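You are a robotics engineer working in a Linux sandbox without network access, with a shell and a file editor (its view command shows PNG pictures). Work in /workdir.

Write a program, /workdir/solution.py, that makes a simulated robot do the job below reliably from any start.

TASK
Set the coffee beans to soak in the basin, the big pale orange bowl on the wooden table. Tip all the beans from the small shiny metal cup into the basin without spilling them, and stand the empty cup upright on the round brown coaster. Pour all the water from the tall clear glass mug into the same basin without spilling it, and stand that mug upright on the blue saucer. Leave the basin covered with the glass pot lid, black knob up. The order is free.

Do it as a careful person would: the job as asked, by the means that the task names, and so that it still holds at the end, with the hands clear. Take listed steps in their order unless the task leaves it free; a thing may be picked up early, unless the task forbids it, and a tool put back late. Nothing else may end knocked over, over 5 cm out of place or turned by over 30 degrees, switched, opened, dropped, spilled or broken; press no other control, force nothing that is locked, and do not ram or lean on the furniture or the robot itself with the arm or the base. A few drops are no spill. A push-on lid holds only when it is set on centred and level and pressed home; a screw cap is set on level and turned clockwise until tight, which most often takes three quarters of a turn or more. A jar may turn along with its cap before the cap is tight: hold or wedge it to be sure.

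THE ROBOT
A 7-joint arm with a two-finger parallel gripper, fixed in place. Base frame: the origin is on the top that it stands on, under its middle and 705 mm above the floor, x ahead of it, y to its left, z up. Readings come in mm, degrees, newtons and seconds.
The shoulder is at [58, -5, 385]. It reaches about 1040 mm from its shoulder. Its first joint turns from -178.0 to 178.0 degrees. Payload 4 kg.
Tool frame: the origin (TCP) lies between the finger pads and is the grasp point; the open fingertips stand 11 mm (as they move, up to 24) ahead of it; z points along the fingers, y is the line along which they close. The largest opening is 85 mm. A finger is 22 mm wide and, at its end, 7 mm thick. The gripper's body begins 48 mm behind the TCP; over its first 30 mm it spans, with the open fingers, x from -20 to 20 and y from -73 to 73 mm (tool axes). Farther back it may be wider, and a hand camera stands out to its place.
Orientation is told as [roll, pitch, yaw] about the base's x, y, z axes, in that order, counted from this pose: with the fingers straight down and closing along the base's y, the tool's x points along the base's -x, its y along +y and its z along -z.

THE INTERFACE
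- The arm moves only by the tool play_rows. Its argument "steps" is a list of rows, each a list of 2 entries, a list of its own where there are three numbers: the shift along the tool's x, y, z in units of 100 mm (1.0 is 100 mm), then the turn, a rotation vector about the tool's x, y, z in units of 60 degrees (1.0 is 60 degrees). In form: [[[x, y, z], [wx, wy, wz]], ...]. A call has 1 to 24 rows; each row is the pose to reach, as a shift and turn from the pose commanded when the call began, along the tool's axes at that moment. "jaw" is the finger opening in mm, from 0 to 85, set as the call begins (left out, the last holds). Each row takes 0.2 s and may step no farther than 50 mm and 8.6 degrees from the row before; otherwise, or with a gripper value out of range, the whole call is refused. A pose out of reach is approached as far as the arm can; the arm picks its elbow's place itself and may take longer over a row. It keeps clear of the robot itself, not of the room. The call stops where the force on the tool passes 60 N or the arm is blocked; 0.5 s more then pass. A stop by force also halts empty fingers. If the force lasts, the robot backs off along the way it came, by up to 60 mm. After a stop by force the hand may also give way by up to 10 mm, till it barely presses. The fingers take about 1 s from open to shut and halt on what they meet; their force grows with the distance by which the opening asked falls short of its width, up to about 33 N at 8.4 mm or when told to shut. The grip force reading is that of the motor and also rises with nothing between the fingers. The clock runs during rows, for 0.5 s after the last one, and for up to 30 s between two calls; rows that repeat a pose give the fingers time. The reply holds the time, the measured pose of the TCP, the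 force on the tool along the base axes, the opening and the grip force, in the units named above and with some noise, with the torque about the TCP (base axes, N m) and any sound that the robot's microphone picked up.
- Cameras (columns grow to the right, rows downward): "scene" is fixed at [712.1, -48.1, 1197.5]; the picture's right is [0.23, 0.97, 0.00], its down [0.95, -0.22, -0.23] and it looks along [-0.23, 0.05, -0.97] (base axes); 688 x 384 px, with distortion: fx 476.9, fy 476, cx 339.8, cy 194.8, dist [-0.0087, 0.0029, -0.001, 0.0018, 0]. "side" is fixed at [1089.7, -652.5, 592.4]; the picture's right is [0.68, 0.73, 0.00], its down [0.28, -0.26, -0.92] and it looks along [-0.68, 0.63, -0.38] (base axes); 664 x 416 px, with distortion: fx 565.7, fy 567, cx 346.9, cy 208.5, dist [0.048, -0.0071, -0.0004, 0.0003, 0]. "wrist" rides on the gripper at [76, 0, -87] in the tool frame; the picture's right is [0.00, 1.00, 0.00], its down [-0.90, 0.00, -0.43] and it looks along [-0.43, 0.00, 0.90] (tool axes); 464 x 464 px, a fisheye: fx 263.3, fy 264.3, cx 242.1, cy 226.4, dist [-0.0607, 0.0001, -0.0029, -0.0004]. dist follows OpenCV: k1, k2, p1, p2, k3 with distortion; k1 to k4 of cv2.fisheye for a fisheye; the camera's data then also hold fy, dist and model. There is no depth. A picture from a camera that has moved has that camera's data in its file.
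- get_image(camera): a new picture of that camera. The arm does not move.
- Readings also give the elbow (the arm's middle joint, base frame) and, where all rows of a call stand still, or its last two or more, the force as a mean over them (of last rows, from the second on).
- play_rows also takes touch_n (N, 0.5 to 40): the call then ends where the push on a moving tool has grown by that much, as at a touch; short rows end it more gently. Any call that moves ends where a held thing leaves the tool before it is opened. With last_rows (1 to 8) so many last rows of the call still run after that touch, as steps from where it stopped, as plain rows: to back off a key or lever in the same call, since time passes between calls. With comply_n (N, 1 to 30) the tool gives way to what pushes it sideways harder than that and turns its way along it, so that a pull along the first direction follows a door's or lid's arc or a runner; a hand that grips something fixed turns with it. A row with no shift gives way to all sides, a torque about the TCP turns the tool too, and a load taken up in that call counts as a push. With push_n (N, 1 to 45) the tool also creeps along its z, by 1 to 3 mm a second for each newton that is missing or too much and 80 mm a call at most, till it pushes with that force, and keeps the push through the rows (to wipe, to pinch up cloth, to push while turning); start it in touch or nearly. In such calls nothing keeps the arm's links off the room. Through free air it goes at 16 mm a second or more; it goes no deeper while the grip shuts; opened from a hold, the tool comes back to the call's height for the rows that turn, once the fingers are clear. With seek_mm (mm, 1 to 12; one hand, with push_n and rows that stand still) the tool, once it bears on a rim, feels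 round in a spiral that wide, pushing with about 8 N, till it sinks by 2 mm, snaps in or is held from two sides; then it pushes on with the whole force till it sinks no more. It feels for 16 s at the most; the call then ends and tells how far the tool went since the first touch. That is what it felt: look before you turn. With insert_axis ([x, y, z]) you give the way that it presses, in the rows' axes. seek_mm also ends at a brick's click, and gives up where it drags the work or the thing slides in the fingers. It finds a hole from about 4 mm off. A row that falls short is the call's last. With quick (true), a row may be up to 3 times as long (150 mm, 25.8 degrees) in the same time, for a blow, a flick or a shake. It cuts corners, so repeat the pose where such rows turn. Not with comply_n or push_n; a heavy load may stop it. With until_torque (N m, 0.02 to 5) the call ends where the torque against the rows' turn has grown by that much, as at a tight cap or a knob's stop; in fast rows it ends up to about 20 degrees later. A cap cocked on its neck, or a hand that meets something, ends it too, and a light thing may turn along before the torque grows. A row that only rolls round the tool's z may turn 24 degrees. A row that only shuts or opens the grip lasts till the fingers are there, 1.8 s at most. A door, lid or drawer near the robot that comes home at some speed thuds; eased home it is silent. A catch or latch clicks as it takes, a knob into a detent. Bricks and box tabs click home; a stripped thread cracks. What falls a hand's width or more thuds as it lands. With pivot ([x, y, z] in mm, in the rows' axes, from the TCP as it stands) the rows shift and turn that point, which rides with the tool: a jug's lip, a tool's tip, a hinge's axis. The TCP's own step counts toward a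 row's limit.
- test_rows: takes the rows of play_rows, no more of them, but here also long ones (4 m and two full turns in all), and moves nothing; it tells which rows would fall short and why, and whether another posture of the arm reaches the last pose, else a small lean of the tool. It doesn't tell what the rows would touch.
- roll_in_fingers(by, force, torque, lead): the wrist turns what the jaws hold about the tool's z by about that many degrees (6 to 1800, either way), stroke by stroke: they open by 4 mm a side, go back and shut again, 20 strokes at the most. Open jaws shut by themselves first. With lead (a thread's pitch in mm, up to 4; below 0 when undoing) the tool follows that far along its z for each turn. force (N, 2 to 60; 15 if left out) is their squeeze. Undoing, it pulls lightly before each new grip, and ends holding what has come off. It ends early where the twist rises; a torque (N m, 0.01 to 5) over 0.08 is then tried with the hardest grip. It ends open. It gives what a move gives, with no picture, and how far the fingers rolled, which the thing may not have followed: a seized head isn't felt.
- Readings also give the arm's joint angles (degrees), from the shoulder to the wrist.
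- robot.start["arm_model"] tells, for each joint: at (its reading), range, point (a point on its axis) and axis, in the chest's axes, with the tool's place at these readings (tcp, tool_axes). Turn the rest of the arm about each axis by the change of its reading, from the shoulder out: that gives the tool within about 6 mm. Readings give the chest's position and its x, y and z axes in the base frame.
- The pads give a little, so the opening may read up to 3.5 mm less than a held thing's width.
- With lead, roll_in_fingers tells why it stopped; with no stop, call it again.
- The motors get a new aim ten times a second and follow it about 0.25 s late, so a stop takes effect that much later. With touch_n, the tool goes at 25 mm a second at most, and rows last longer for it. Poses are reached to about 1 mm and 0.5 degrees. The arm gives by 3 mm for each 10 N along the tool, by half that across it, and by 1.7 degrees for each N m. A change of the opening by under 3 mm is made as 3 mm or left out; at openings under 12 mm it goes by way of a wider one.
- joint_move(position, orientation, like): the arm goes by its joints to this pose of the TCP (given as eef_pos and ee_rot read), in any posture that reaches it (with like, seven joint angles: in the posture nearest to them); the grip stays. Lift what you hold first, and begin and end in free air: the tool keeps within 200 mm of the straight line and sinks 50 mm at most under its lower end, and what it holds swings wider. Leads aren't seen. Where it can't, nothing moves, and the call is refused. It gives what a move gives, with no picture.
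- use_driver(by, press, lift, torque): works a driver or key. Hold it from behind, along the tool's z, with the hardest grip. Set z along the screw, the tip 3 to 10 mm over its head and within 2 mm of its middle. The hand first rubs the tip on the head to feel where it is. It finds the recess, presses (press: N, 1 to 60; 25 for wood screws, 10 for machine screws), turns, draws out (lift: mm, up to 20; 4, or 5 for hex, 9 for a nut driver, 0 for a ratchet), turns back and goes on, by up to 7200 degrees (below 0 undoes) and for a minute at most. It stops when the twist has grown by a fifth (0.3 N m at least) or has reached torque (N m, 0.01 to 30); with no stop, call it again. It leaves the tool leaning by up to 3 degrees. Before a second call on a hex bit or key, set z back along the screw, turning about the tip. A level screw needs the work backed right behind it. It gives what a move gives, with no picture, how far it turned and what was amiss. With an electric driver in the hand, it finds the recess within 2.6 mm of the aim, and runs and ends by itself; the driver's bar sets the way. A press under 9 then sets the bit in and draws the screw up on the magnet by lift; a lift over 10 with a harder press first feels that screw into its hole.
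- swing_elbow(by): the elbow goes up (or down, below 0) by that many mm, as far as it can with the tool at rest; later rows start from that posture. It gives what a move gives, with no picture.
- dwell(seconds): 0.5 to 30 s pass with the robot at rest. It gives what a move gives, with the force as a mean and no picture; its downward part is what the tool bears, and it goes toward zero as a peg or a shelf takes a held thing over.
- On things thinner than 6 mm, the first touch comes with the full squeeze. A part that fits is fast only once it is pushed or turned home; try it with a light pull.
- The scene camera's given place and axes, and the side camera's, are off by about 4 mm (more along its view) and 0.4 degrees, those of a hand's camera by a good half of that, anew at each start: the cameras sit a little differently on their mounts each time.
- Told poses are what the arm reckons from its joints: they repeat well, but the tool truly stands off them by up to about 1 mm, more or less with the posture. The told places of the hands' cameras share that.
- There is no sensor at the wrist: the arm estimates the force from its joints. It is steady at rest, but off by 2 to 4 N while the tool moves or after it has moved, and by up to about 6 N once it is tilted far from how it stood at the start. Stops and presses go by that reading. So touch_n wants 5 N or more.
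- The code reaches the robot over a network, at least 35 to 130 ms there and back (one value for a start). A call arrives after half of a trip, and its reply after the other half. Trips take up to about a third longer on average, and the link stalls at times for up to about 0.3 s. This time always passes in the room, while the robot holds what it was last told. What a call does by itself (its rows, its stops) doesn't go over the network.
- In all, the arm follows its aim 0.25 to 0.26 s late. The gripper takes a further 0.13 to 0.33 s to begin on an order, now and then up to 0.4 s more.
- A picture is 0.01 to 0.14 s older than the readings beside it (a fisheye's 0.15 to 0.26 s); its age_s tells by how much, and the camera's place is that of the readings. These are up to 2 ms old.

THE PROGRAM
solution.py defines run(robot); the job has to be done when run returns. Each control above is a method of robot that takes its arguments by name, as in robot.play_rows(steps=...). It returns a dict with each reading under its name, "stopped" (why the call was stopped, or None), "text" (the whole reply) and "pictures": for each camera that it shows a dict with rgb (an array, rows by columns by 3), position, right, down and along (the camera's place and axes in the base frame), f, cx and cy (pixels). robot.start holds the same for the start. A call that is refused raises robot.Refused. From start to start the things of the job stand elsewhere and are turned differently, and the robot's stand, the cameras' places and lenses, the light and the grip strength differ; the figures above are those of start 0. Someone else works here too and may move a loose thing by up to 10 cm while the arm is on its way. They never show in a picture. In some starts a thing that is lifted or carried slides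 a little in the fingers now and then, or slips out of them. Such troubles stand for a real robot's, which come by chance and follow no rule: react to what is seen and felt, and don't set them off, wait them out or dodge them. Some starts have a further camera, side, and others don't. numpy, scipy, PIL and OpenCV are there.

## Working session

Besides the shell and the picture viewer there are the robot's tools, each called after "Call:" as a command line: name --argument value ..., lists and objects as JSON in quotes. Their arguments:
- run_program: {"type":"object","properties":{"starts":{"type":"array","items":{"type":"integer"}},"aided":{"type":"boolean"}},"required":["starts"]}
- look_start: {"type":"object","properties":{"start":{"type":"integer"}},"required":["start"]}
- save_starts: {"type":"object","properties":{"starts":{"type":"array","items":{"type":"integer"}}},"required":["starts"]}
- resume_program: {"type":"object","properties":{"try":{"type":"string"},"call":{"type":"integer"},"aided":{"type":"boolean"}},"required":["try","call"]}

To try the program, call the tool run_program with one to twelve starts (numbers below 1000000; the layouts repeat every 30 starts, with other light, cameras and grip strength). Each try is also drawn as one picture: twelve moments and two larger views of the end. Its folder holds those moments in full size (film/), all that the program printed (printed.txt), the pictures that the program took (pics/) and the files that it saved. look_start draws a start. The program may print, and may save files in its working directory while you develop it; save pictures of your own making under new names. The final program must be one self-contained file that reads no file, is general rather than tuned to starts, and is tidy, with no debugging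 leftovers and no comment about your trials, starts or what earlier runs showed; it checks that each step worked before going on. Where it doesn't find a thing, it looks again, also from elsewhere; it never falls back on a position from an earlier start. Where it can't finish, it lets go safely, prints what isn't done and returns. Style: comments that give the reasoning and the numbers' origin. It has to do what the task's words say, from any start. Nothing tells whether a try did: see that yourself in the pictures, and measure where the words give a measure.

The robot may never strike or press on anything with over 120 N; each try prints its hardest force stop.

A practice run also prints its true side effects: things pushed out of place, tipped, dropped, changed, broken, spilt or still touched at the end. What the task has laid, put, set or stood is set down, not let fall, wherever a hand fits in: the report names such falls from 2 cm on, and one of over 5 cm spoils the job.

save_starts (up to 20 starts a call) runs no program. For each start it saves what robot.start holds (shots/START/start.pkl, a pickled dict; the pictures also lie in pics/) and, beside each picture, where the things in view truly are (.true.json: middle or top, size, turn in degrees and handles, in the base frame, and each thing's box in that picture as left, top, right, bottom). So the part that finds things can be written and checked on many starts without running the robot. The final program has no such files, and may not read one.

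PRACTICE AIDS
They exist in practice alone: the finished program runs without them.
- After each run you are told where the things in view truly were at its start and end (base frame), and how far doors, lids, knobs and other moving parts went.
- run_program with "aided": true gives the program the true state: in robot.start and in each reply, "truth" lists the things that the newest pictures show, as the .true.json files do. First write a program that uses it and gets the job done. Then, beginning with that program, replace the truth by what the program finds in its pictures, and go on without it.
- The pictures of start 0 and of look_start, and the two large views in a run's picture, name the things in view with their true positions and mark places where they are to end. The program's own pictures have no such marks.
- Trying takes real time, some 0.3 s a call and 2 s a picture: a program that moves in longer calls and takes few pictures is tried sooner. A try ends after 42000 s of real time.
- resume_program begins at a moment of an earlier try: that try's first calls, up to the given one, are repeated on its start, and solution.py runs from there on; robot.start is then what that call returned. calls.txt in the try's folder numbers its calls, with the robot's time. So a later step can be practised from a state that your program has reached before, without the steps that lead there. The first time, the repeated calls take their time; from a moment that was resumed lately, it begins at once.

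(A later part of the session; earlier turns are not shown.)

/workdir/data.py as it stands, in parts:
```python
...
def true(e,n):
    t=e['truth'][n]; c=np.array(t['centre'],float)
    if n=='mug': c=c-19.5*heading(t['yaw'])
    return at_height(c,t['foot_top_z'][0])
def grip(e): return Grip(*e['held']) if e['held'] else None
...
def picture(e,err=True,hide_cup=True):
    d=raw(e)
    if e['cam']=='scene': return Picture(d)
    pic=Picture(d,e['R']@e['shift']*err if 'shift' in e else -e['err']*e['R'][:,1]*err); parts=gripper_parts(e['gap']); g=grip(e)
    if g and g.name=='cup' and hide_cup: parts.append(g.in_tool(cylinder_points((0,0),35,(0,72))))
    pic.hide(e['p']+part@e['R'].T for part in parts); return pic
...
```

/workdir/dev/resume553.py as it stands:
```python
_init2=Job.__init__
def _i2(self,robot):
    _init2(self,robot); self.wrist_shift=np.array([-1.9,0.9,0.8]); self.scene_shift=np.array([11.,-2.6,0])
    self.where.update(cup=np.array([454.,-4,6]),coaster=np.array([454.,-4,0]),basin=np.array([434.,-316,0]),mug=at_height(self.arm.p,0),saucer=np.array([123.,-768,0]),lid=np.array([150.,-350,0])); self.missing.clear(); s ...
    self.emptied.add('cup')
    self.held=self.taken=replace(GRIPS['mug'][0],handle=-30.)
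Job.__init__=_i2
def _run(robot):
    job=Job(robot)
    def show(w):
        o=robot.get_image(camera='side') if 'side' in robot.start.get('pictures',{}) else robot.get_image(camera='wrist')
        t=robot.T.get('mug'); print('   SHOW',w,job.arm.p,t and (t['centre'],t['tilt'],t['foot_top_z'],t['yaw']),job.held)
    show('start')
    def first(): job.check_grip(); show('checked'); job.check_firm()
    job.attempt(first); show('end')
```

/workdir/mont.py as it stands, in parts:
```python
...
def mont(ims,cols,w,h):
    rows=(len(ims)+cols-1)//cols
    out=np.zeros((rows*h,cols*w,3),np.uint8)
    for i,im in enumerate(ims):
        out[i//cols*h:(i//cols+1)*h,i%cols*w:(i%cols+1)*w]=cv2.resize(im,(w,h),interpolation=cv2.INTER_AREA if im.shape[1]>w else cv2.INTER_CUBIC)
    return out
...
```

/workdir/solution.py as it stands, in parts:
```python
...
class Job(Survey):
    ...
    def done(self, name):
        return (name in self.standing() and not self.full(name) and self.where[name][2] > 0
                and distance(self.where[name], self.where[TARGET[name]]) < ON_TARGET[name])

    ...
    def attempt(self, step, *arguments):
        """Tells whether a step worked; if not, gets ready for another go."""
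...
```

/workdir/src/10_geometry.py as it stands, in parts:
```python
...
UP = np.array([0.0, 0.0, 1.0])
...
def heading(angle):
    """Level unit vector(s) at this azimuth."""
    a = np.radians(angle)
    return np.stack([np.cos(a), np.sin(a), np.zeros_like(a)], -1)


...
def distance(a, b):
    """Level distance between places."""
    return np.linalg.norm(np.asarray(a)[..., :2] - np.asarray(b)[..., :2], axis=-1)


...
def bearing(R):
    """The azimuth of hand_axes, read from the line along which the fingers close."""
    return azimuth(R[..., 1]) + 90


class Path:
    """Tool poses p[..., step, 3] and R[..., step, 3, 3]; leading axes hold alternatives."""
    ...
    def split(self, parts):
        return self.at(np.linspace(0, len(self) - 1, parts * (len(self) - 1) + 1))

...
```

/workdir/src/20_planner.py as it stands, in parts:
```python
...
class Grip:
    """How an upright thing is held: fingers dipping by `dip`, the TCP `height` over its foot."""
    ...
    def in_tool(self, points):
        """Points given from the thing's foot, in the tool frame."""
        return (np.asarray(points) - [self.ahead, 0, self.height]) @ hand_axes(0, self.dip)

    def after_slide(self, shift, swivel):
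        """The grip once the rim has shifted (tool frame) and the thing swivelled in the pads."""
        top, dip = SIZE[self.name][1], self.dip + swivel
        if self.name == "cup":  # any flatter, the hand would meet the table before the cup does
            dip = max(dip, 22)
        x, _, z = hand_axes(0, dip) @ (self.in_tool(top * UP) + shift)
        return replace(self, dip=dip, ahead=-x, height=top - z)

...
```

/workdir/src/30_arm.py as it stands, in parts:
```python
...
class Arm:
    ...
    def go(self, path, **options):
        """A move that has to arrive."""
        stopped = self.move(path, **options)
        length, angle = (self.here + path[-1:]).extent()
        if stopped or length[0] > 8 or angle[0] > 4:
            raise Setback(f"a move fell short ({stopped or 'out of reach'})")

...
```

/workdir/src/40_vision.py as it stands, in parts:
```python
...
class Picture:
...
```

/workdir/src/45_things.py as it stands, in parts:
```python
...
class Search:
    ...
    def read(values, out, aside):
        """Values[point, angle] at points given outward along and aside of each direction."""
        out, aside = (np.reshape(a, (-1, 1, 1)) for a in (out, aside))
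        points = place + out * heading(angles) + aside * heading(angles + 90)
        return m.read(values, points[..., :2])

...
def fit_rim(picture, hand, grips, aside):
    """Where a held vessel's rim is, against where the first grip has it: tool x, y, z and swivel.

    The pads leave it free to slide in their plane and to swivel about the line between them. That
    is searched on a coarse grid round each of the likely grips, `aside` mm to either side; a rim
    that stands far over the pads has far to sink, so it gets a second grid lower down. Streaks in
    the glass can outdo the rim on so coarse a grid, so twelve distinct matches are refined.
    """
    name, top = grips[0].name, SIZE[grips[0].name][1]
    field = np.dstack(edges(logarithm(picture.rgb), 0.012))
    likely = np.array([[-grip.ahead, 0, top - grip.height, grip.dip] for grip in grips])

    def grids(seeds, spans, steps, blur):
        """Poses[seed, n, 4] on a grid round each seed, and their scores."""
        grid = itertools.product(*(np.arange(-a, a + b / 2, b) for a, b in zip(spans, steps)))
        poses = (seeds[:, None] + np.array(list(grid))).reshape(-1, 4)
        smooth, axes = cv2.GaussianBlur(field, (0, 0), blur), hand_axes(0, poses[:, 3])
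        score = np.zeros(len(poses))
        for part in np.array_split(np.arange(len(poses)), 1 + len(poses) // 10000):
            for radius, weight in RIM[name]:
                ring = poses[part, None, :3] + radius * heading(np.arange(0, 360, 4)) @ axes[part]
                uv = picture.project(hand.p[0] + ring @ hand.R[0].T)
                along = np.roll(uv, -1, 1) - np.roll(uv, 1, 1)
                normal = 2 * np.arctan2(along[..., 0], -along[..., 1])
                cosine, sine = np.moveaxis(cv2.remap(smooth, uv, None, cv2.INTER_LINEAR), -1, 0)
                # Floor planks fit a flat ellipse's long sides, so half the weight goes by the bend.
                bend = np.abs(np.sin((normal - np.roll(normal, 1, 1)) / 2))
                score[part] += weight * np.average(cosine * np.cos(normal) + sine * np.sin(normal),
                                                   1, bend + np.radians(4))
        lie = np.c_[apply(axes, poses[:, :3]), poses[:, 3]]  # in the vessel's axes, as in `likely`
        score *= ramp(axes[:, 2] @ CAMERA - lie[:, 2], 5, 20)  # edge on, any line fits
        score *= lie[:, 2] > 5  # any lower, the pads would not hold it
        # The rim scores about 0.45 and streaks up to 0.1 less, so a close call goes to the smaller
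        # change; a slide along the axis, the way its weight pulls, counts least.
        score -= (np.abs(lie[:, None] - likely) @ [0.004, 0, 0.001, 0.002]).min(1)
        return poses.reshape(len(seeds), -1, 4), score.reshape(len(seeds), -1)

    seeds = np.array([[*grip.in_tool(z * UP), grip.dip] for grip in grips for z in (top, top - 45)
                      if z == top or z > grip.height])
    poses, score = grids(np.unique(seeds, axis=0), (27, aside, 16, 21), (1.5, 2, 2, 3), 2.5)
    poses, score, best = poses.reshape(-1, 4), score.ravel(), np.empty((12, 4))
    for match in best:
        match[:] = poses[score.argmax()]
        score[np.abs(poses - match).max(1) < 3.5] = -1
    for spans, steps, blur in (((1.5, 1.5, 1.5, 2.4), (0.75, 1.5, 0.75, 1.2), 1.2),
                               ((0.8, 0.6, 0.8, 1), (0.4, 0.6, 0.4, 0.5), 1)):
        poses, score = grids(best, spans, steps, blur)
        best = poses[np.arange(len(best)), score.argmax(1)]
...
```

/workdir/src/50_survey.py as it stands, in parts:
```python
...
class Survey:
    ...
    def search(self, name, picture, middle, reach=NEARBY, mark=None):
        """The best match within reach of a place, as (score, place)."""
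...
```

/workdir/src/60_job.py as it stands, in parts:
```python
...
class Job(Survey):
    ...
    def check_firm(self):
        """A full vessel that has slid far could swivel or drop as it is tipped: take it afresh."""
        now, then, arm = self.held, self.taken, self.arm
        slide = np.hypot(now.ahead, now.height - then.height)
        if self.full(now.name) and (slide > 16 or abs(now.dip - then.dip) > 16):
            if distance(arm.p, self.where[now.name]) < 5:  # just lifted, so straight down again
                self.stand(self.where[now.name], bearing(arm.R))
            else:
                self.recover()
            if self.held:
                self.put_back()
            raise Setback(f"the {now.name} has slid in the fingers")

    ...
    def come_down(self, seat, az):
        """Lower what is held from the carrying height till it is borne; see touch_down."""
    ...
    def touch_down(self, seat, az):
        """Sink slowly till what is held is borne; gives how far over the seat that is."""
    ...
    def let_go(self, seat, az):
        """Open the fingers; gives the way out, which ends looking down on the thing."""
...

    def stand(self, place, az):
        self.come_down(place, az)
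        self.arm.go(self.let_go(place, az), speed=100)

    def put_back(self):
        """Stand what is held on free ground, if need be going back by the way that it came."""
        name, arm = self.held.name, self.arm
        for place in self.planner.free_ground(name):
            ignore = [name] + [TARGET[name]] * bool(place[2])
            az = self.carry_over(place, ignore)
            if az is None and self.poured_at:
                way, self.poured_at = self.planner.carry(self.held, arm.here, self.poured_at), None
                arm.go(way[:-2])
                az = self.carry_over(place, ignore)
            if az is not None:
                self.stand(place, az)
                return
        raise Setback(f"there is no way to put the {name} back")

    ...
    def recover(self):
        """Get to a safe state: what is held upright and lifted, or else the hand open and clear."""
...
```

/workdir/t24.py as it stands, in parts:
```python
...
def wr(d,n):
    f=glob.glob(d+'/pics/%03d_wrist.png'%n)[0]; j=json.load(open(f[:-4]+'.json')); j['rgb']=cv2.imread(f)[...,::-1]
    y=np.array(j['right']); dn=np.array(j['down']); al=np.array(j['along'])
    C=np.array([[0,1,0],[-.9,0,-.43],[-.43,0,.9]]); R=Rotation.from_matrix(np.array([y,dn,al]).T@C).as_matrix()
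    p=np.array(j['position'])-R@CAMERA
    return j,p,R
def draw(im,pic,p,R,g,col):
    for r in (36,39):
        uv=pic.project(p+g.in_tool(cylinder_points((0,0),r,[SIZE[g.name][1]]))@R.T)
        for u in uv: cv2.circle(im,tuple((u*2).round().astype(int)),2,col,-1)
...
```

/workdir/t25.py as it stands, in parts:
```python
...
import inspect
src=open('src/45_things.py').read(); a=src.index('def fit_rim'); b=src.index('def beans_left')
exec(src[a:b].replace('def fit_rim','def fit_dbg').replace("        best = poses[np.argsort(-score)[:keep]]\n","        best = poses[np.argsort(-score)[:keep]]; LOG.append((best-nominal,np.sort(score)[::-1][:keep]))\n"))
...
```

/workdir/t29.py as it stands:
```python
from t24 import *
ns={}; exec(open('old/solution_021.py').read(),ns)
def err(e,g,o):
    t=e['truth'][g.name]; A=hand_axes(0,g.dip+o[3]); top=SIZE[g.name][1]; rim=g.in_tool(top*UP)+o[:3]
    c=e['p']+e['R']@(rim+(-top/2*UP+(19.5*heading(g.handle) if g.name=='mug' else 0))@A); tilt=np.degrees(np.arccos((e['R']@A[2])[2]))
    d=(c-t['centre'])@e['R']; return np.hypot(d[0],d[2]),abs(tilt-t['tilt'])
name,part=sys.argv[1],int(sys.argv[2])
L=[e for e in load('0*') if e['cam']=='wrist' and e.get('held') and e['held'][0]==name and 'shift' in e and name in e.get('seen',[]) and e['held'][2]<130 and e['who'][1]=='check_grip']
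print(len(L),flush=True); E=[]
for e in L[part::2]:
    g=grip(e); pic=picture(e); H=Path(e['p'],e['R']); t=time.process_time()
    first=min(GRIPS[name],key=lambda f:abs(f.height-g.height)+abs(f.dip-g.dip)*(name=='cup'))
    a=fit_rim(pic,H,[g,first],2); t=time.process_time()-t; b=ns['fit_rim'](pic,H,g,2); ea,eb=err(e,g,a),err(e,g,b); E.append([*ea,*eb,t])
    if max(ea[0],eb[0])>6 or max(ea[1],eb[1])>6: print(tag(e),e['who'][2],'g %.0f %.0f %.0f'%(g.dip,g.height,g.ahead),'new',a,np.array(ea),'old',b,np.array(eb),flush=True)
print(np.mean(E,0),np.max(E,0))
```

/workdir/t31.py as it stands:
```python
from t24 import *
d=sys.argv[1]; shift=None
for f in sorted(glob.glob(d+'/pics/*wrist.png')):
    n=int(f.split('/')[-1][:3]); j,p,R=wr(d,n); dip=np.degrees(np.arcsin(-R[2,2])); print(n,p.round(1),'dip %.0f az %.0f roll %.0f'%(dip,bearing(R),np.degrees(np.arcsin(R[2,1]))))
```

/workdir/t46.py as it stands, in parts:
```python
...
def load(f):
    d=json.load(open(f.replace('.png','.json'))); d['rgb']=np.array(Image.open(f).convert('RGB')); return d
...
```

```bash
cd /workdir && cat t24.py; cat > t47.py <<'EOF'
from t24 import *
ims=[]
for d,n in (('runs/034_start553',65),('runs/034_start553',70)):
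    j,p,R=wr(d,n); pic=Picture(j,R@np.array([-1.9,.9,.8]))
    im=cv2.resize(np.ascontiguousarray(j['rgb'][...,::-1]),None,fx=2,fy=2,interpolation=cv2.INTER_CUBIC); plain=im.copy()
    draw(im,pic,p,R,Grip('mug',18,158,-30,7),(0,255,0)); draw(im,pic,p,R,Grip('mug',4.3,128,-30,15.7),(0,0,255))
    ims+= [plain[300:928,150:800],im[300:928,150:800]]
cv2.imwrite('v/t.png',mont(ims,2,650,628))
EOF
python3 t47.py
```

```text
from data import *
def wr(d,n):
    f=glob.glob(d+'/pics/%03d_wrist.png'%n)[0]; j=json.load(open(f[:-4]+'.json')); j['rgb']=cv2.imread(f)[...,::-1]
    y=np.array(j['right']); dn=np.array(j['down']); al=np.array(j['along'])
    C=np.array([[0,1,0],[-.9,0,-.43],[-.43,0,.9]]); R=Rotation.from_matrix(np.array([y,dn,al]).T@C).as_matrix()
    p=np.array(j['position'])-R@CAMERA
    return j,p,R
def draw(im,pic,p,R,g,col):
    for r in (36,39):
        uv=pic.project(p+g.in_tool(cylinder_points((0,0),r,[SIZE[g.name][1]]))@R.T)
        for u in uv: cv2.circle(im,tuple((u*2).round().astype(int)),2,col,-1)
if __name__=='__main__':
  d='runs/021_start452'
  j,p,R=wr(d,15 if glob.glob(d+'/pics/015_wrist.png') else int(sorted(glob.glob(d+'/pics/*wrist.png'))[4].split('/')[-1][:3]))
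  print([ (f.split('/')[-1][:3],round(json.load(open(f[:-4]+'.json'))['position'][2])) for f in sorted(glob.glob(d+'/pics/*wrist.png'))[:8]])
  for f in sorted(glob.glob(d+'/pics/*wrist.png'))[:8]:
    j,p,R=wr(d,int(f.split('/')[-1][:3]))
    if abs(p[2]-42)<3:
        dip=np.degrees(np.arcsin(-R[2,2])); shift=-fit_rim(Picture(j),Path(p,R),Grip('cup',round(dip),42),8)[:3]; print('shift',shift,dip)
  g=Grip('mug',18,76); ims=[]
  for n in (71,79,88):
    j,p,R=wr(d,n); pic=Picture(j,R@shift); print(n,p.round(1),'dip',np.degrees(np.arcsin(-R[2,2])).round(1))
    im=cv2.resize(np.ascontiguousarray(j['rgb'][...,::-1]),None,fx=2,fy=2,interpolation=cv2.INTER_CUBIC)
    draw(im,pic,p,R,Grip('mug',18,76),(0,255,0))
    r=fit_rim(pic,Path(p,R),g,2); g=g.after_slide(r[:3],r[3]*(abs(r[3])>5)); print(r,g,'from nominal',fit_rim(pic,Path(p,R),Grip('mug',18,76),2))
    draw(im,pic,p,R,g,(0,0,255)); ims.append(im[100:700,100:850])
  cv2.imwrite('v/t.png',np.hstack(ims[:2]))
```

View /workdir/v/t.png

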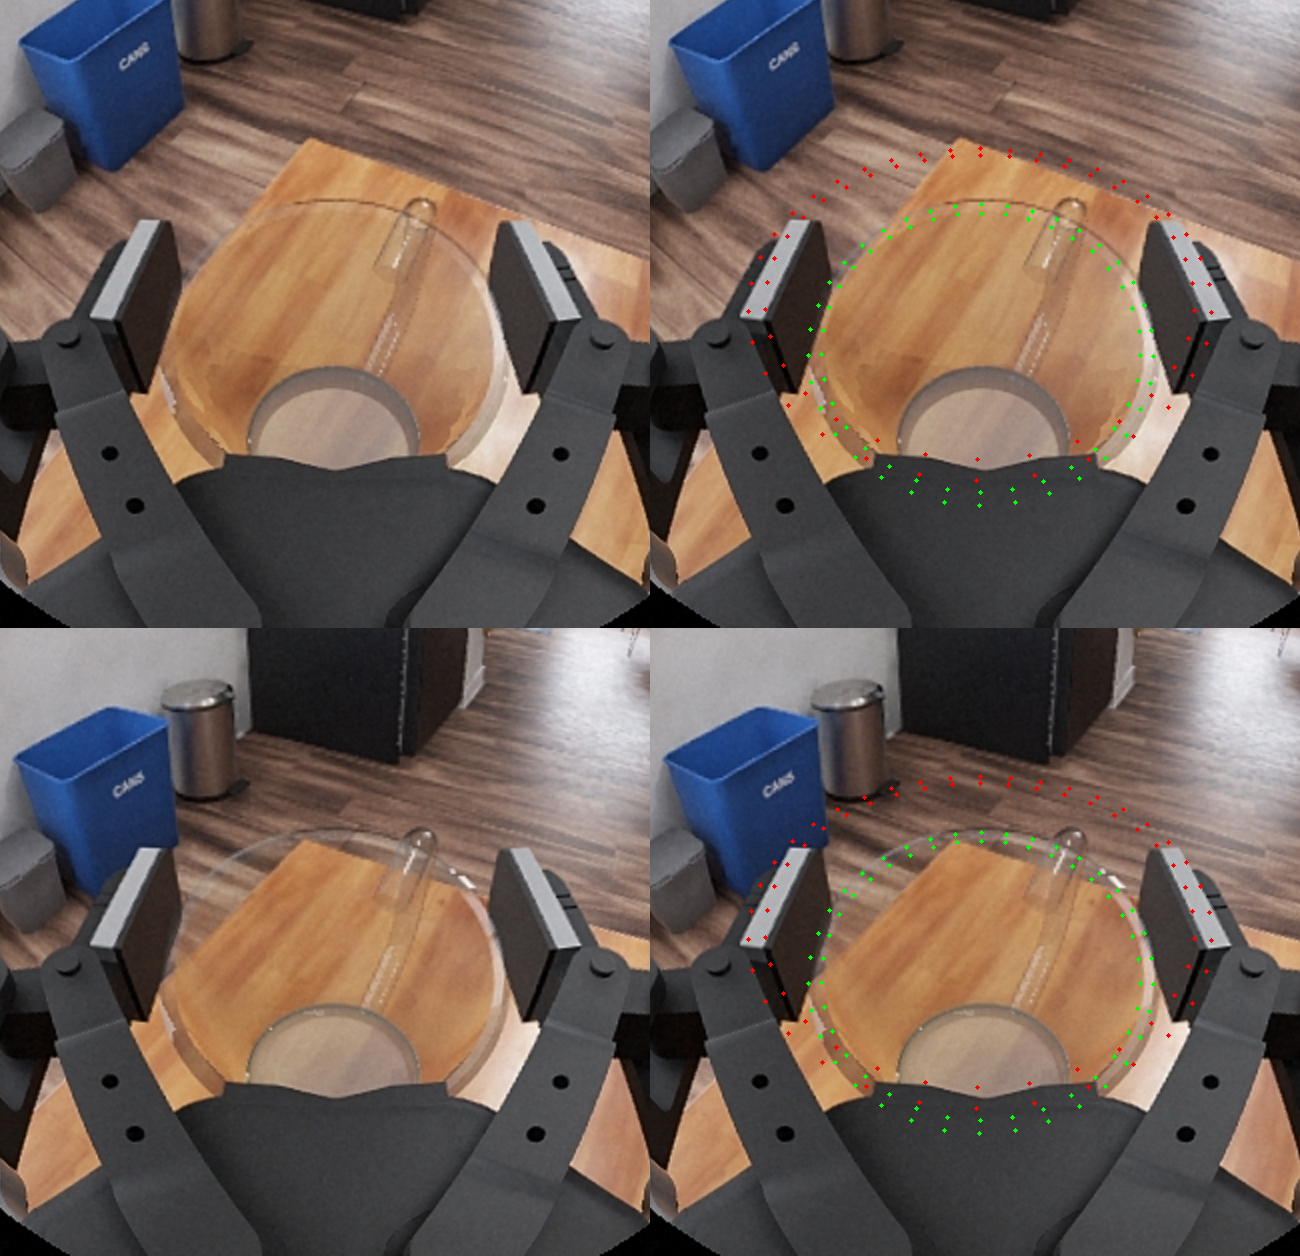

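```bash
cd /workdir && cat data.py | head -60; python3 - <<'EOF'
import re
p='src/45_things.py'; s=open(p).read()
old='''    seeds = np.array([[*grip.in_tool(z * UP), grip.dip] for grip in grips for z in (top, top - 45)
                      if z == top or z > grip.height])
'''
new='''    seeds = np.array([[*grip.in_tool(z * UP), grip.dip] for grip in grips
                      for z in (top, top - 40, top - 75) if z == top or z > grip.height - 20])
'''
assert old in s; s=s.replace(old,new)
old='''        score *= lie[:, 2] > 5  # any lower, the pads would not hold it
'''
new='''        score *= lie[:, 2] > -16  # the pads' lowest corners can still hold it so far down
'''
assert old in s; s=s.replace(old,new)
open(p,'w').write(s)
EOF
cat > t48.py <<'EOF'
from t24 import *
import inspect
g0=Grip('mug',18,76,-30.)
for d,n in (('runs/034_start553',65),('runs/034_start553',70),('runs/032_start553',64),('runs/032_start553',67),('runs/032_start553',69),('runs/032_start553',72)):
    j,p,R=wr(d,n); pic=Picture(j,R@np.array([-1.9,.9,.8])); t=time.process_time()
    r=fit_rim(pic,Path(p,R),[g0,g0],2); print(n,r,g0.after_slide(r[:3],r[3]),round(time.process_time()-t,1))
EOF
python3 t48.py
```

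```text
import sys,glob,time,pickle,json,os
exec(''.join(open(f).read() for f in sorted(glob.glob('src/*.py'))))
from mont import mont
np.set_printoptions(precision=1,suppress=True,linewidth=170)
def load_run(d):
    L=json.load(open(d+'/log.json')); fs=sorted(f for f in glob.glob(d+'/pics/*.png') if not f.split('/')[-1].startswith('000'))
    out=[]; k=0
    for e in L:
        while k<len(fs):
            j=json.load(open(fs[k][:-4]+'.json')); k+=1
            if fs[k-1].endswith(e['cam']+'.png') and np.allclose(j['position'],e['pos'],atol=.11): e['file']=fs[k-1]; e['lens']=j; e['run']=d.split('/')[-1]; e['p']=np.array(e['p']); e['R']=np.array(e['R']); out.append(e); break
    return out
def load(pat='*'): return [e for d in sorted(glob.glob('runs/'+pat)) if os.path.exists(d+'/log.json') for e in load_run(d)]
def true(e,n):
    t=e['truth'][n]; c=np.array(t['centre'],float)
    if n=='mug': c=c-19.5*heading(t['yaw'])
    return at_height(c,t['foot_top_z'][0])
def grip(e): return Grip(*e['held']) if e['held'] else None
def raw(e): d=dict(e['lens']); d['rgb']=cv2.imread(e['file'])[...,::-1]; return d
def picture(e,err=True,hide_cup=True):
    d=raw(e)
    if e['cam']=='scene': return Picture(d)
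    pic=Picture(d,e['R']@e['shift']*err if 'shift' in e else -e['err']*e['R'][:,1]*err); parts=gripper_parts(e['gap']); g=grip(e)
    if g and g.name=='cup' and hide_cup: parts.append(g.in_tool(cylinder_points((0,0),35,(0,72))))
    pic.hide(e['p']+part@e['R'].T for part in parts); return pic
def tag(e): return e['run'][1:3]+'/'+e['run'].split('start')[1]+':'+str(e['n'])
def show(es,cols=4,fn=None,size=348):
    ims=[]
    for e in es:
        im=fn(e) if fn else cv2.imread(e['file']); im=np.ascontiguousarray(im)
        im=cv2.resize(im,(size,int(size*im.shape[0]/im.shape[1])),interpolation=cv2.INTER_AREA if im.shape[1]>size else cv2.INTER_CUBIC)
        cv2.putText(im,tag(e),(3,14),0,.5,(0,255,255),1); ims.append(im)
    cv2.imwrite('v/t.png',mont(ims,cols,ims[0].shape[1],ims[0].shape[0]))
65 [-78.8   1.1  23.6  -4.4] Grip(name='mug', dip=np.float64(13.6), height=np.float64(158.38081710180705), handle=-30.0, ahead=np.float64(1.298062419911187)) 3.3
70 [-78.4   0.6  22.4  -6.5] Grip(name='mug', dip=np.float64(11.5), height=np.float64(157.7915429109507), handle=-30.0, ahead=np.float64(2.0862488842908573)) 3.1
64 [-78.4   1.1  23.2  -5.3] Grip(name='mug', dip=np.float64(12.7), height=np.float64(157.92201996020015), handle=-30.0, ahead=np.float64(1.4685374634585844)) 3.2
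67 [-79.6   0.6  24.   -3.7] Grip(name='mug', dip=np.float64(14.3), height=np.float64(159.23834539912738), handle=-30.0, ahead=np.float64(1.2103469122203123)) 3.2
69 [-78.8   0.   22.4  -6. ] Grip(name='mug', dip=np.float64(12.0), height=np.float64(158.1746951327585), handle=-30.0, ahead=np.float64(2.1884199184158963)) 3.2
72 [-80.    0.6  21.2 -13. ] Grip(name='mug', dip=np.float64(5.0), height=np.float64(159.41714271778352), handle=-30.0, ahead=np.float64(2.5213355166068707)) 3.1
```

```bash
cd /workdir && python3 - <<'EOF'
import glob,re,numpy as np
for f in sorted(glob.glob('runs/*/printed.txt')):
    prev=None
    for l in open(f):
        m=re.search(r'\[(\d+)\] [\d.]+ \w+ (\S+) .* gap ([\d.]+) [\d.]+ rel \[([^\]]*)\] tilt (\d+) / (\d+)',l)
        if 'GRASP' in l: prev=None
        if not m: continue
        rel=np.array(m.group(4).split(),float); sw=int(m.group(5))-int(m.group(6)); gap=float(m.group(3))
        if prev is not None and (np.abs(rel-prev[0]).max()>7 or abs(abs(sw)-abs(prev[1]))>7) or prev is None and (abs(sw)>5 or gap>70 and rel[2]<-8 and m.group(2)=='pick_up' or 55<gap<65 and rel[2]<-13):
            print(f.split('/')[1],m.group(1),m.group(2),'gap',gap,'rel',prev and prev[0],'->',rel,'tilt',m.group(5),m.group(6))
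        prev=(rel,sw)
EOF
grep -H "slid\|slipped" runs/*/printed.txt | cut -c1-120
```

```text
010_start1 124 pick_up gap 78.1 rel None -> [  8.  -16.6 -17.8] tilt 1 2
010_start1 137 pour gap 77.7 rel [  8.9 -17.5 -17.7] -> [ 11.7 -17.9 -17.1] tilt 39 50
010_start14 63 pick_up gap 77.2 rel None -> [ 11.7 -15.3 -17. ] tilt 0 0
010_start38 56 pick_up gap 77.6 rel None -> [  3.4 -17.7 -17.2] tilt 0 0
010_start49 61 pick_up gap 76.8 rel None -> [ 19.5  -0.1 -17.8] tilt 1 0
010_start60 61 pick_up gap 77.6 rel None -> [ 18.4  -8.9 -16.7] tilt 0 0
013_start35 60 pick_up gap 78.0 rel None -> [  9.9 -16.6 -16.8] tilt 0 0
013_start35 64 confirm gap 78.0 rel [  9.7 -16.4 -17.1] -> [ 14.4 -16.  -15.1] tilt 35 45
013_start40 53 pick_up gap 76.8 rel None -> [ 21.3   0.3 -16.7] tilt 0 0
013_start56 58 pour gap 41.2 rel [10.  15.9 -0.5] -> [  73.4  144.2 -430.5] tilt 129 0
013_start56 59 recover gap 0.0 rel [  73.4  144.2 -430.5] -> [ 515.8  616.2 -869.7] tilt 89 0
013_start57 51 pick_up gap 77.2 rel None -> [ 18.9   8.9 -17.5] tilt 0 0
013_start58 63 pick_up gap 76.8 rel None -> [ 11.6  14.1 -17.1] tilt 0 0
013_start59 49 pick_up gap 76.3 rel None -> [ 17.    0.4 -16.4] tilt 1 0
013_start61 84 pick_up gap 78.3 rel None -> [ 12.1 -15.9 -18.4] tilt 0 0
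013_start61 93 pour gap 78.3 rel [ 12.3 -16.6 -18.4] -> [ 17.  -15.8 -15.9] tilt 72 85
013_start61 122 come_down gap 76.8 rel [ 27.9 -13.7 -23.8] -> [ 27.9 -13.3 -24.4] tilt 1 14
013_start64 58 pick_up gap 78.1 rel None -> [ 14.8 -13.  -48.5] tilt 1 0
013_start64 79 pick_up gap 76.7 rel None -> [ 14.7 -13.8 -16.8] tilt 0 0
013_start64 118 carry_over gap 0.0 rel [  1.9  -0.1 -28.8] -> [   1.6   -3.2 -148. ] tilt 0 0
013_start7 101 carry_over gap 0.0 rel [  1.9  -0.5 -27.7] -> [  -7.6   21.2 -150.7] tilt 0 0
014_start64 58 pick_up gap 76.7 rel None -> [ 13.4 -14.3 -17.5] tilt 0 0
017_start304 23 pick_up gap 76.8 rel None -> [ 14.9 -14.3 -16.9] tilt 0 0
018_start27 67 pick_up gap 77.6 rel None -> [ 16.8   9.2 -16.5] tilt 0 0
018_start4 59 pick_up gap 76.7 rel None -> [ 11.3 -14.6 -17.1] tilt 0 0
018_start4 63 confirm gap 76.3 rel [ 12.  -14.7 -17.3] -> [ 16.  -14.4 -16.1] tilt 36 45
019_start4 52 lay gap 62.3 rel None -> [  0.1  -0.2 -13.4] tilt 0 0
019_start4 71 pick_up_fallen_cup gap 54.7 rel [  0.2   1.  -12.6] -> [32.   0.5  6.3] tilt 87 90
019_start4 72 <genexpr> gap 22.0 rel [32.   0.5  6.3] -> [ 326.9  208.  -230.3] tilt 78 50
019_start4 73 recover gap 0.0 rel [ 326.9  208.  -230.3] -> [ 352.6  178.7 -230.2] tilt 87 50
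020_start26 117 <genexpr> gap 39.5 rel [ 1.   0.4 -8. ] -> [ 288.7   -2.  -119.3] tilt 79 59
020_start26 118 recover gap 0.0 rel [ 288.7   -2.  -119.3] -> [ 303.6   -9.4 -115.6] tilt 87 59
020_start26 132 <genexpr> gap 61.1 rel [ 303.6   -9.4 -115.6] -> [ -0.4   0.3 -10. ] tilt 70 73
029_start448 16 pick_up gap 62.1 rel None -> [ -1.7  -1.7 -19.4] tilt 3 0
029_start448 66 pick_up gap 78.0 rel None -> [ 14.7  12.5 -16.4] tilt 0 0
029_start464 59 pick_up gap 77.2 rel None -> [ 12.1 -13.9 -16.6] tilt 0 0
029_start531 31 carry_over gap 59.7 rel [-1.1 -0.  -6.3] -> [-1.5  0.9  1.4] tilt 2 0
029_start64 56 pick_up gap 76.7 rel None -> [ 14.4 -14.9 -23. ] tilt 1 0
030_start531 2 come_down gap 62.0 rel None -> [ -2.5   0.2 -25.8] tilt 0 0
033_start553 12 pick_up gap 62.5 rel None -> [  0.3   0.3 -15.1] tilt 1 0
runs/006_start4/printed.txt:{'name': 'coffee mill drawer', 'centre': [233.0, 1120.0, 32.0], 'handles': [[291.0, 1120.0, 
runs/006_start4/printed.txt:{'name': 'coffee mill drawer', 'centre': [233.0, 1120.0, 32.0], 'handles': [[291.0, 1120.0, 
runs/006_start4/printed.txt:{'name': 'coffee mill drawer', 'centre': [233.0, 1120.0, 32.0], 'handles': [[291.0, 1120.0, 
runs/006_start4/printed.txt:{'name': 'coffee mill drawer', 'centre': [233.0, 1120.0, 32.0], 'handles': [[291.0, 1120.0, 
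runs/006_start4/printed.txt:{'name': 'coffee mill drawer', 'centre': [233.0, 1120.0, 32.0], 'handles': [[291.0, 1120.0, 
runs/006_start4/printed.txt:{'name': 'coffee mill drawer', 'centre': [233.0, 1120.0, 32.0], 'handles': [[291.0, 1120.0, 
runs/013_start64/printed.txt:Setback: the mug has slid in the fingers.
runs/016_start322/printed.txt:Setback: the mug has slid in the fingers.
runs/021_start448/printed.txt:Setback: the mug has slid in the fingers.
runs/021_start454/printed.txt:Setback: the mug has slid in the fingers.
runs/021_start464/printed.txt:Setback: the mug has slid in the fingers.
runs/021_start464/printed.txt:Setback: the mug has slid in the fingers.
runs/024_start531/printed.txt:Setback: the cup has slipped out.
runs/030_start531/printed.txt:Setback: the cup has slid in the fingers.
runs/031_start547/printed.txt:Setback: the mug has slid in the fingers.
runs/032_start553/printed.txt:Setback: the mug has slid in the fingers.
runs/034_start553/printed.txt:Setback: the mug has slid in the fingers.
```

```bash
cd /workdir && python3 t31.py runs/031_start547 | sed -n 10,32p; cat runs/031_start547/printed.txt; sed -n 54,75p runs/031_start547/calls.txt
```

```text
41 [ 349.9 -178.2  194.6] dip 80 az 105 roll -0
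45 [327.7 -99.2  78.4] dip 35 az 75 roll 0
50 [ 308.6 -167.3  100.5] dip 35 az 75 roll 0
52 [ 323.4 -111.8  143.7] dip 45 az 75 roll -0
57 [ 372.9 -734.7  216.2] dip 45 az -32 roll -0
59 [ 328.1 -708.5  199.1] dip 40 az -32 roll 0
72 [ 373.2 -735.8  216.3] dip 45 az -32 roll 0
75 [ 314.3 -699.8  104.5] dip 18 az -32 roll -0
80 [ 384.1 -741.5  198.5] dip 18 az -32 roll 0
82 [ 386.4 -744.8  134. ] dip 18 az -32 roll 0
90 [ 373.3 -735.9  216.5] dip 45 az -32 roll 0
92 [ 317.9 -700.3  103.4] dip 18 az -32 roll 0
97 [ 386.6 -744.2  198.1] dip 18 az -32 roll -0
102 [ 543.2 -274.4  230.4] dip 62 az 240 roll -0
106 [ 571.4 -337.2  174.6] dip 56 az 230 roll -22
111 [ 538.5 -355.4  170.6] dip 34 az 194 roll -26
117 [ 243.8 -561.5  230.6] dip 71 az 240 roll -0
120 [ 189.2 -662.6  118.8] dip 26 az -90 roll 0
125 [ 189.8 -586.8  129.1] dip 26 az -90 roll 0
127 [ 189.9 -653.5  224.3] dip 45 az 270 roll -0
131 [ 113.7 -388.1  127. ] dip 65 az 45 roll -0
133 [ 123.7 -378.7  135.7] dip 65 az 45 roll -0
138 [ 149.3 -352.3  179.6] dip 65 az 45 roll -0
Setback: the mug has slid in the fingers.
54 142.5 s get_image
55 144.7 s play_rows
56 144.8 s get_image
57 149.1 s play_rows
58 151.7 s play_rows
59 155.9 s play_rows
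60 155.9 s get_image
61 159.6 s play_rows
62 159.7 s get_image
63 166.4 s play_rows
64 168.6 s play_rows
65 171.8 s play_rows
66 173.2 s play_rows
67 173.3 s get_image
68 178.2 s joint_move
69 178.3 s get_image
70 180.4 s play_rows
71 180.5 s get_image
72 184.8 s play_rows
73 187.4 s play_rows
74 191.6 s play_rows
75 191.7 s get_image
```

```bash
cd /workdir && python3 - <<'EOF'
p='src/45_things.py'; s=open(p).read()
old='''    seeds = np.array([[*grip.in_tool(z * UP), grip.dip] for grip in grips
                      for z in (top, top - 40, top - 75) if z == top or z > grip.height - 20])
'''
new='''    seeds = np.array([[*grip.in_tool(z * UP), grip.dip] for grip in grips
                      for z in (top, top - 40, top - 75) if z > grip.height - 20])
'''
assert old in s; s=s.replace(old,new)
old='''    is searched on a coarse grid round each of the likely grips, `aside` mm to either side; a rim
    that stands far over the pads has far to sink, so it gets a second grid lower down. Streaks in
    the glass can outdo the rim on so coarse a grid, so twelve distinct matches are refined.
'''
new='''    is searched on a coarse grid round each of the likely grips, `aside` mm to either side, and on
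    further grids as far down as the rim can sink before the pads lose it. Streaks in the glass
    can outdo the rim on so coarse a grid, so twelve distinct matches are refined.
'''
assert old in s; s=s.replace(old,new)
open(p,'w').write(s)
p='src/60_job.py'; s=open(p).read()
old='''            if distance(arm.p, self.where[now.name]) < 5:  # just lifted, so straight down again
                self.stand(self.where[now.name], bearing(arm.R))
            else:
                self.recover()
'''
new='''            place, az = self.where[now.name], bearing(arm.R)
            if distance(arm.p, place) < 5:  # only lifted, it hangs upright: back down by touch
                self.held = then
                self.touch_down(place, az)
                arm.go(self.let_go(place, az), speed=100)
            else:
                self.recover()
'''
assert old in s; s=s.replace(old,new)
old='''    def stand(self, place, az):
        self.come_down(place, az)
        self.arm.go(self.let_go(place, az), speed=100)

'''
assert old in s; s=s.replace(old,'')
old='''                self.stand(place, az)
                return
'''
new='''                self.come_down(place, az)
                arm.go(self.let_go(place, az), speed=100)
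                return
'''
assert old in s; s=s.replace(old,new)
open(p,'w').write(s)
EOF
grep -n "\.stand(" src/*.py
sed -e 's/solution_021/solution_031/' -e "s/ns\['fit_rim'\](pic,H,g,2)/ns['fit_rim'](pic,H,[g,first],2)/" -e "s/ and e\['held'\]\[2\]<130//" t29.py > t49.py
(OMP_NUM_THREADS=1 python3 t49.py mug 0 > v/m0.txt; OMP_NUM_THREADS=1 python3 t49.py cup 0 > v/c0.txt) 2>v/e0.txt &
(OMP_NUM_THREADS=1 python3 t49.py mug 1 > v/m1.txt; OMP_NUM_THREADS=1 python3 t49.py cup 1 > v/c1.txt) 2>v/e1.txt &
wait; tail -n 40 v/m0.txt v/m1.txt v/c0.txt v/c1.txt v/e0.txt v/e1.txt
```

```text
Still running in the background as job /tmp/bash_jobs.1000/a3f3170abbe0 (pid 13640).
```

```bash
cat /tmp/bash_jobs.1000/a3f3170abbe0/stdout /tmp/bash_jobs.1000/a3f3170abbe0/stderr
```

```text
==> v/m0.txt <==
153
13/45:50 errand g 18 76 0 new [ 4.2  1.4 -1.9  1.7] [6.4 1.9] old [ 4.2  1.4 -1.9  1.7] [6.4 1.9]
34/553:5 come_down g 4 128 16 new [-28.1  -0.6  17.8   7.7] [4.  6.3] old [-0.8  0.6  0.   0. ] [37.  13.7]
[3.1 1.3 3.5 1.4 4. ] [ 6.4  6.3 37.  13.7  6.8]

==> v/m1.txt <==
153
13/45:69 come_down g 18 70 4 new [0.  0.  2.  4.2] [7.6 1.5] old [0.  0.  2.  4.2] [7.6 1.5]
13/59:50 errand g 18 92 0 new [2.2 0.  0.  1.9] [6.1 0.5] old [2.2 0.  0.  1.9] [6.1 0.5]
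13/64:59 errand g 18 92 0 new [-25.1   0.    8.   16.2] [21.4 15.4] old [-24.8   0.    7.9  16.2] [21.7 15.4]
17/304:31 pour g 18 98 5 new [ 0.4  4.1 -4.3  3.6] [10.4  2.8] old [ 0.4  4.1 -4.3  3.6] [10.4  2.8]
34/553:2 first g 18 76 0 new [-77.3   0.6  24.1  -4.2] [1.6 3.4] old [-49.5   0.    5.5 -13.7] [37.7 12.9]
[3.  1.3 3.4 1.4 4. ] [21.4 15.4 37.7 15.4  6.3]

==> v/c0.txt <==
182
[1.7 1.  1.7 1.  1.2] [5.3 4.1 5.3 4.1 2.1]

==> v/c1.txt <==
182
[2.  nan 2.  nan 1.2] [5.5 nan 5.5 nan 2.4]

==> v/e0.txt <==

==> v/e1.txt <==
/workdir/t49.py:5: RuntimeWarning: invalid value encountered in arccos
  c=e['p']+e['R']@(rim+(-top/2*UP+(19.5*heading(g.handle) if g.name=='mug' else 0))@A); tilt=np.degrees(np.arccos((e['R']@A[2])[2]))
```

```bash
cd /workdir && cat > t50.py <<'EOF'
from t24 import *
e=[e for e in load('013_start64') if e['n']==59][0]; g=grip(e); pic=picture(e); p,R=e['p'],e['R']
r=fit_rim(pic,Path(p,R),[g,g],2); bad=g.after_slide(r[:3],r[3]); foot=true(e,'mug'); t=e['truth']['mug']; print(bad,t['centre'],p,foot)
good=Grip('mug',18,p[2]-(t['centre'][2]-75),g.handle,(p-foot)@heading(bearing(R))); print(good)
im=cv2.resize(cv2.imread(e['file']),None,fx=2,fy=2,interpolation=cv2.INTER_CUBIC); plain=im.copy()
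draw(im,pic,p,R,good,(0,255,0)); draw(im,pic,p,R,bad,(0,0,255))
cv2.imwrite('v/t.png',np.hstack([plain[200:900,100:850],im[200:900,100:850]]))
EOF
python3 t50.py
```

```text
Grip(name='mug', dip=np.float64(34.2), height=np.float64(119.60070969655958), handle=-50.0, ahead=np.float64(-8.661731791490716)) [422.0, -77.0, 75.0] [406.3 -88.9 123.5] [404.9 -86.5  -1. ]
Grip(name='mug', dip=18, height=np.float64(123.5), handle=-50.0, ahead=np.float64(-2.1067395932134434))
```

View /workdir/v/t.png

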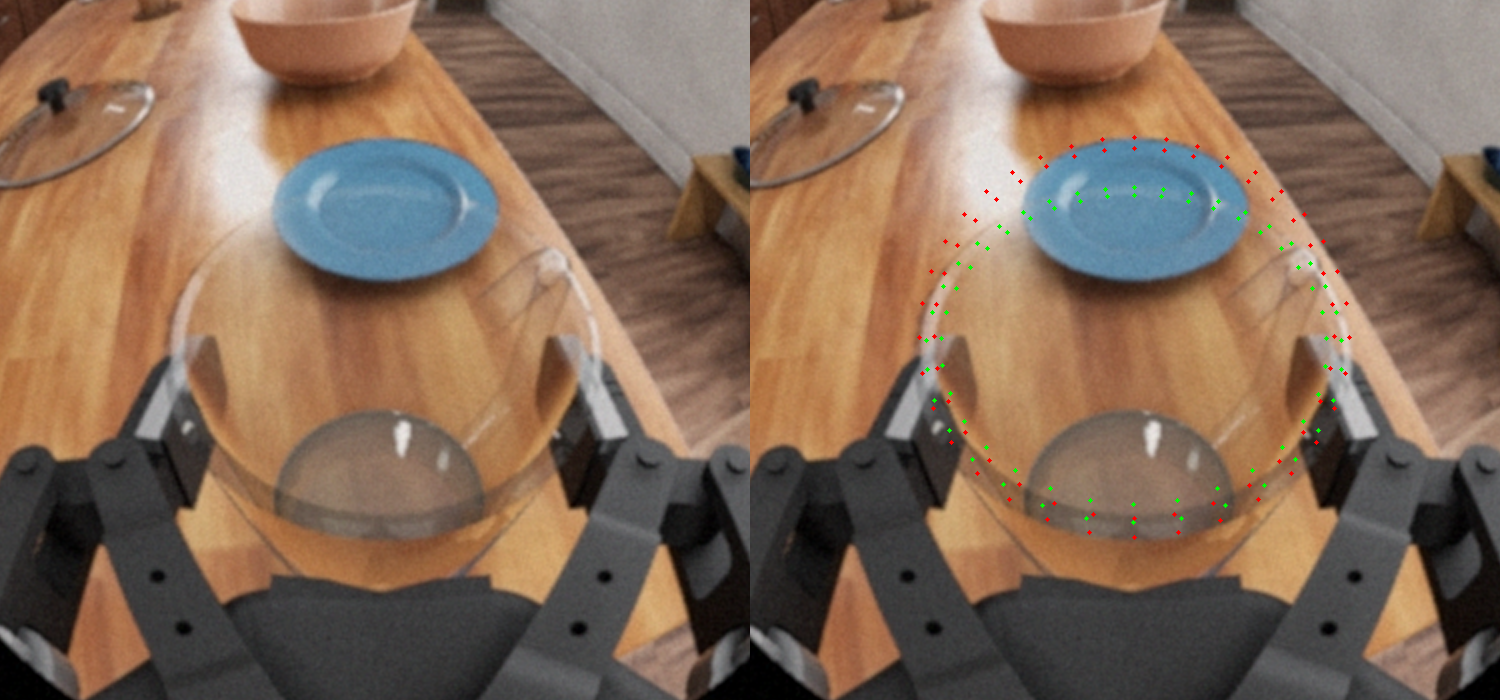

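```bash
cd /workdir && cat >> dev/resume553.py <<'EOF'
    any(job.attempt(job.errand,'mug') for _ in range(3)); print('done',job.done('mug'))
EOF
cat src/*.py dev/harness.py dev/resume553.py > solution.py && python3 -m py_compile solution.py
```

```text
(no output)
```

Call:
resume_program --try "032_start553" --call 48 --aided true

```text
start 553: the program ran to its end; ended at 252 s after 46 calls; force stops 0; side effects: none; picture: runs/035_start553/film.png
truly, at the start (base frame, mm): cup of coffee beans middle [406.0, -118.0, 35.0], turned -2.0 degrees; popcorn bowl middle [434.0, -316.0, 43.0], turned -119.0 degrees; cork coaster middle [454.0, -4.0, 3.0], turned 40.0 degrees; glass mug middle [419.0, -667.0, 75.0], turned -92.0 degrees; saucer middle [123.0, -768.0, 8.0], turned -122.0 degrees; glass pot lid middle [150.0, -350.0, 28.0], turned -90.0 degrees
truly, at the end (base frame, mm): cup of coffee beans middle [454.0, -5.0, 41.0], turned 18.0 degrees; popcorn bowl middle [434.0, -316.0, 43.0], turned -119.0 degrees; cork coaster middle [454.0, -4.0, 3.0], turned 40.0 degrees; glass mug middle [115.0, -780.0, 80.0], turned -116.0 degrees; saucer middle [123.0, -768.0, 8.0], turned -122.0 degrees; glass pot lid middle [150.0, -350.0, 28.0], turned -90.0 degrees
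.9 rel [14.8 -8.5 -5.5] tilt 44 / 45  
  fit [-4.9  2.  -2.4  3. ] dip 18 height 76 ahead 0
  search basin locate confirm score 0.88 off [2.3 0.8] err [2.3 0.8]
    [25] 181.1 play_ confirm [ 450.3 -378.1  199.6] F[-1.1 -1.8 -4.6] gap 76.0 26.0 rel [15.4 -8.2 -5.6] tilt 1 / 0  
    [26] 184.6 play_ pour [ 465.7 -413.   172.7] F[-0.2 -1.2 -5.9] gap 76.0 26.3 rel [14.9 -8.1 -5.1] tilt 49 / 50  
  fit [1.1 2.9 2.5 1. ] dip 18 height 80 ahead 4
  search basin check_still_there pour score 0.83 off [3.2 1.3] err [5.4 1.9]
    [28] 195.2 play_ pour [ 464.9 -408.5  156.7] F[ 0.3 -0.8 -4.8] gap 76.0 26.6 rel [15.2 -8.4 -5.2] tilt 84 / 85  
    [29] 200.6 play_ pour [ 456.6 -380.1  166.2] F[ 1.4 -1.8 -5.3] gap 76.0 26.5 rel [14.9 -7.9 -4.8] tilt 119 / 120  
    [30] 202.6 dwell pour [ 456.7 -380.2  166.3] F[ 1.4 -1.8 -5.4] gap 76.0 26.6 rel [14.8 -7.9 -4.6] tilt 119 / 120  
  fit [-1.9  2.6  1.2  3. ] dip 18 height 80 ahead 4
    [32] 213.8 play_ pour [ 455.4 -375.2  203.1] F[-0.7 -3.1 -3.9] gap 76.0 25.8 rel [15.4 -8.1 -5.1] tilt 1 / 0  
    [34] 217.3 play_ carry_over [ 344.6 -592.9  201. ] F[ 1.5 -1.2 -5.1] gap 76.0 26.1 rel [14.6 -8.2 -4.9] tilt 1 / 1  
    [35] 221.4 play_ carry_over [ 123.  -771.6  202.8] F[-0.8  0.  -5.2] gap 76.0 25.8 rel [15.4 -8.  -4.9] tilt 1 / 0  
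    [36] 224.8 play_ confirm [ 123.4 -613.6  232.3] F[-0.2  0.3 -4.5] gap 76.0 26.4 rel [16.1 -8.5 -6.9] tilt 42 / 45  
  fit [-2.6  1.1 -1.1  5.6] dip 18 height 80 ahead 4
  search saucer locate confirm score 0.91 off [-0.3  1.2] err [-0.3  1.2]
    [38] 233.2 play_ confirm [ 122.7 -773.   204.1] F[ 0.1  0.6 -4.3] gap 76.0 26.3 rel [16.  -7.7 -6.2] tilt 4 / 0  
    [39] 235.1 play_ come_down [ 123.1 -766.2  116.4] F[ 0.   0.1 -4.3] gap 76.0 26.6 rel [16.5 -8.1 -6.9] tilt 2 / 5  
  fit [0.  0.6 0.  0. ] dip 24 height 82 ahead -1
    [41] 243.9 play_ touch_down [ 123.3 -766.6   88.4] F[ 0.3 -0.5 -2.5] gap 76.0 26.5 rel [16.1 -8.3 -6.9] tilt 2 / 5 stopped in row 17: the force on the tool changed by as much as was asked; the commanded po 
    [42] 246.3 play_ let_go [ 123.6 -766.2   88.7] F[-0.5  1.3  0.2] gap 85.1 0.1  
    [43] 249.2 play_ put_on_target [ 123.4 -688.6  121.9] F[-0.4  0.9 -0.3] gap 85.1 0.0  
  search saucer locate put_on_target score 0.87 off [ 0.8 -0.2] err [1.  0.3]
    [45] 251.8 play_ put_on_target [ 123.5 -754.3  221.1] F[-0.7  0.1 -1.3] gap 85.1 0.0  
  search mug locate put_on_target score 0.92 off [3.6 6.3] err [3.2 1.3]
done True
END sim 251.8 calls 46 real 4245 cpu 38
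```

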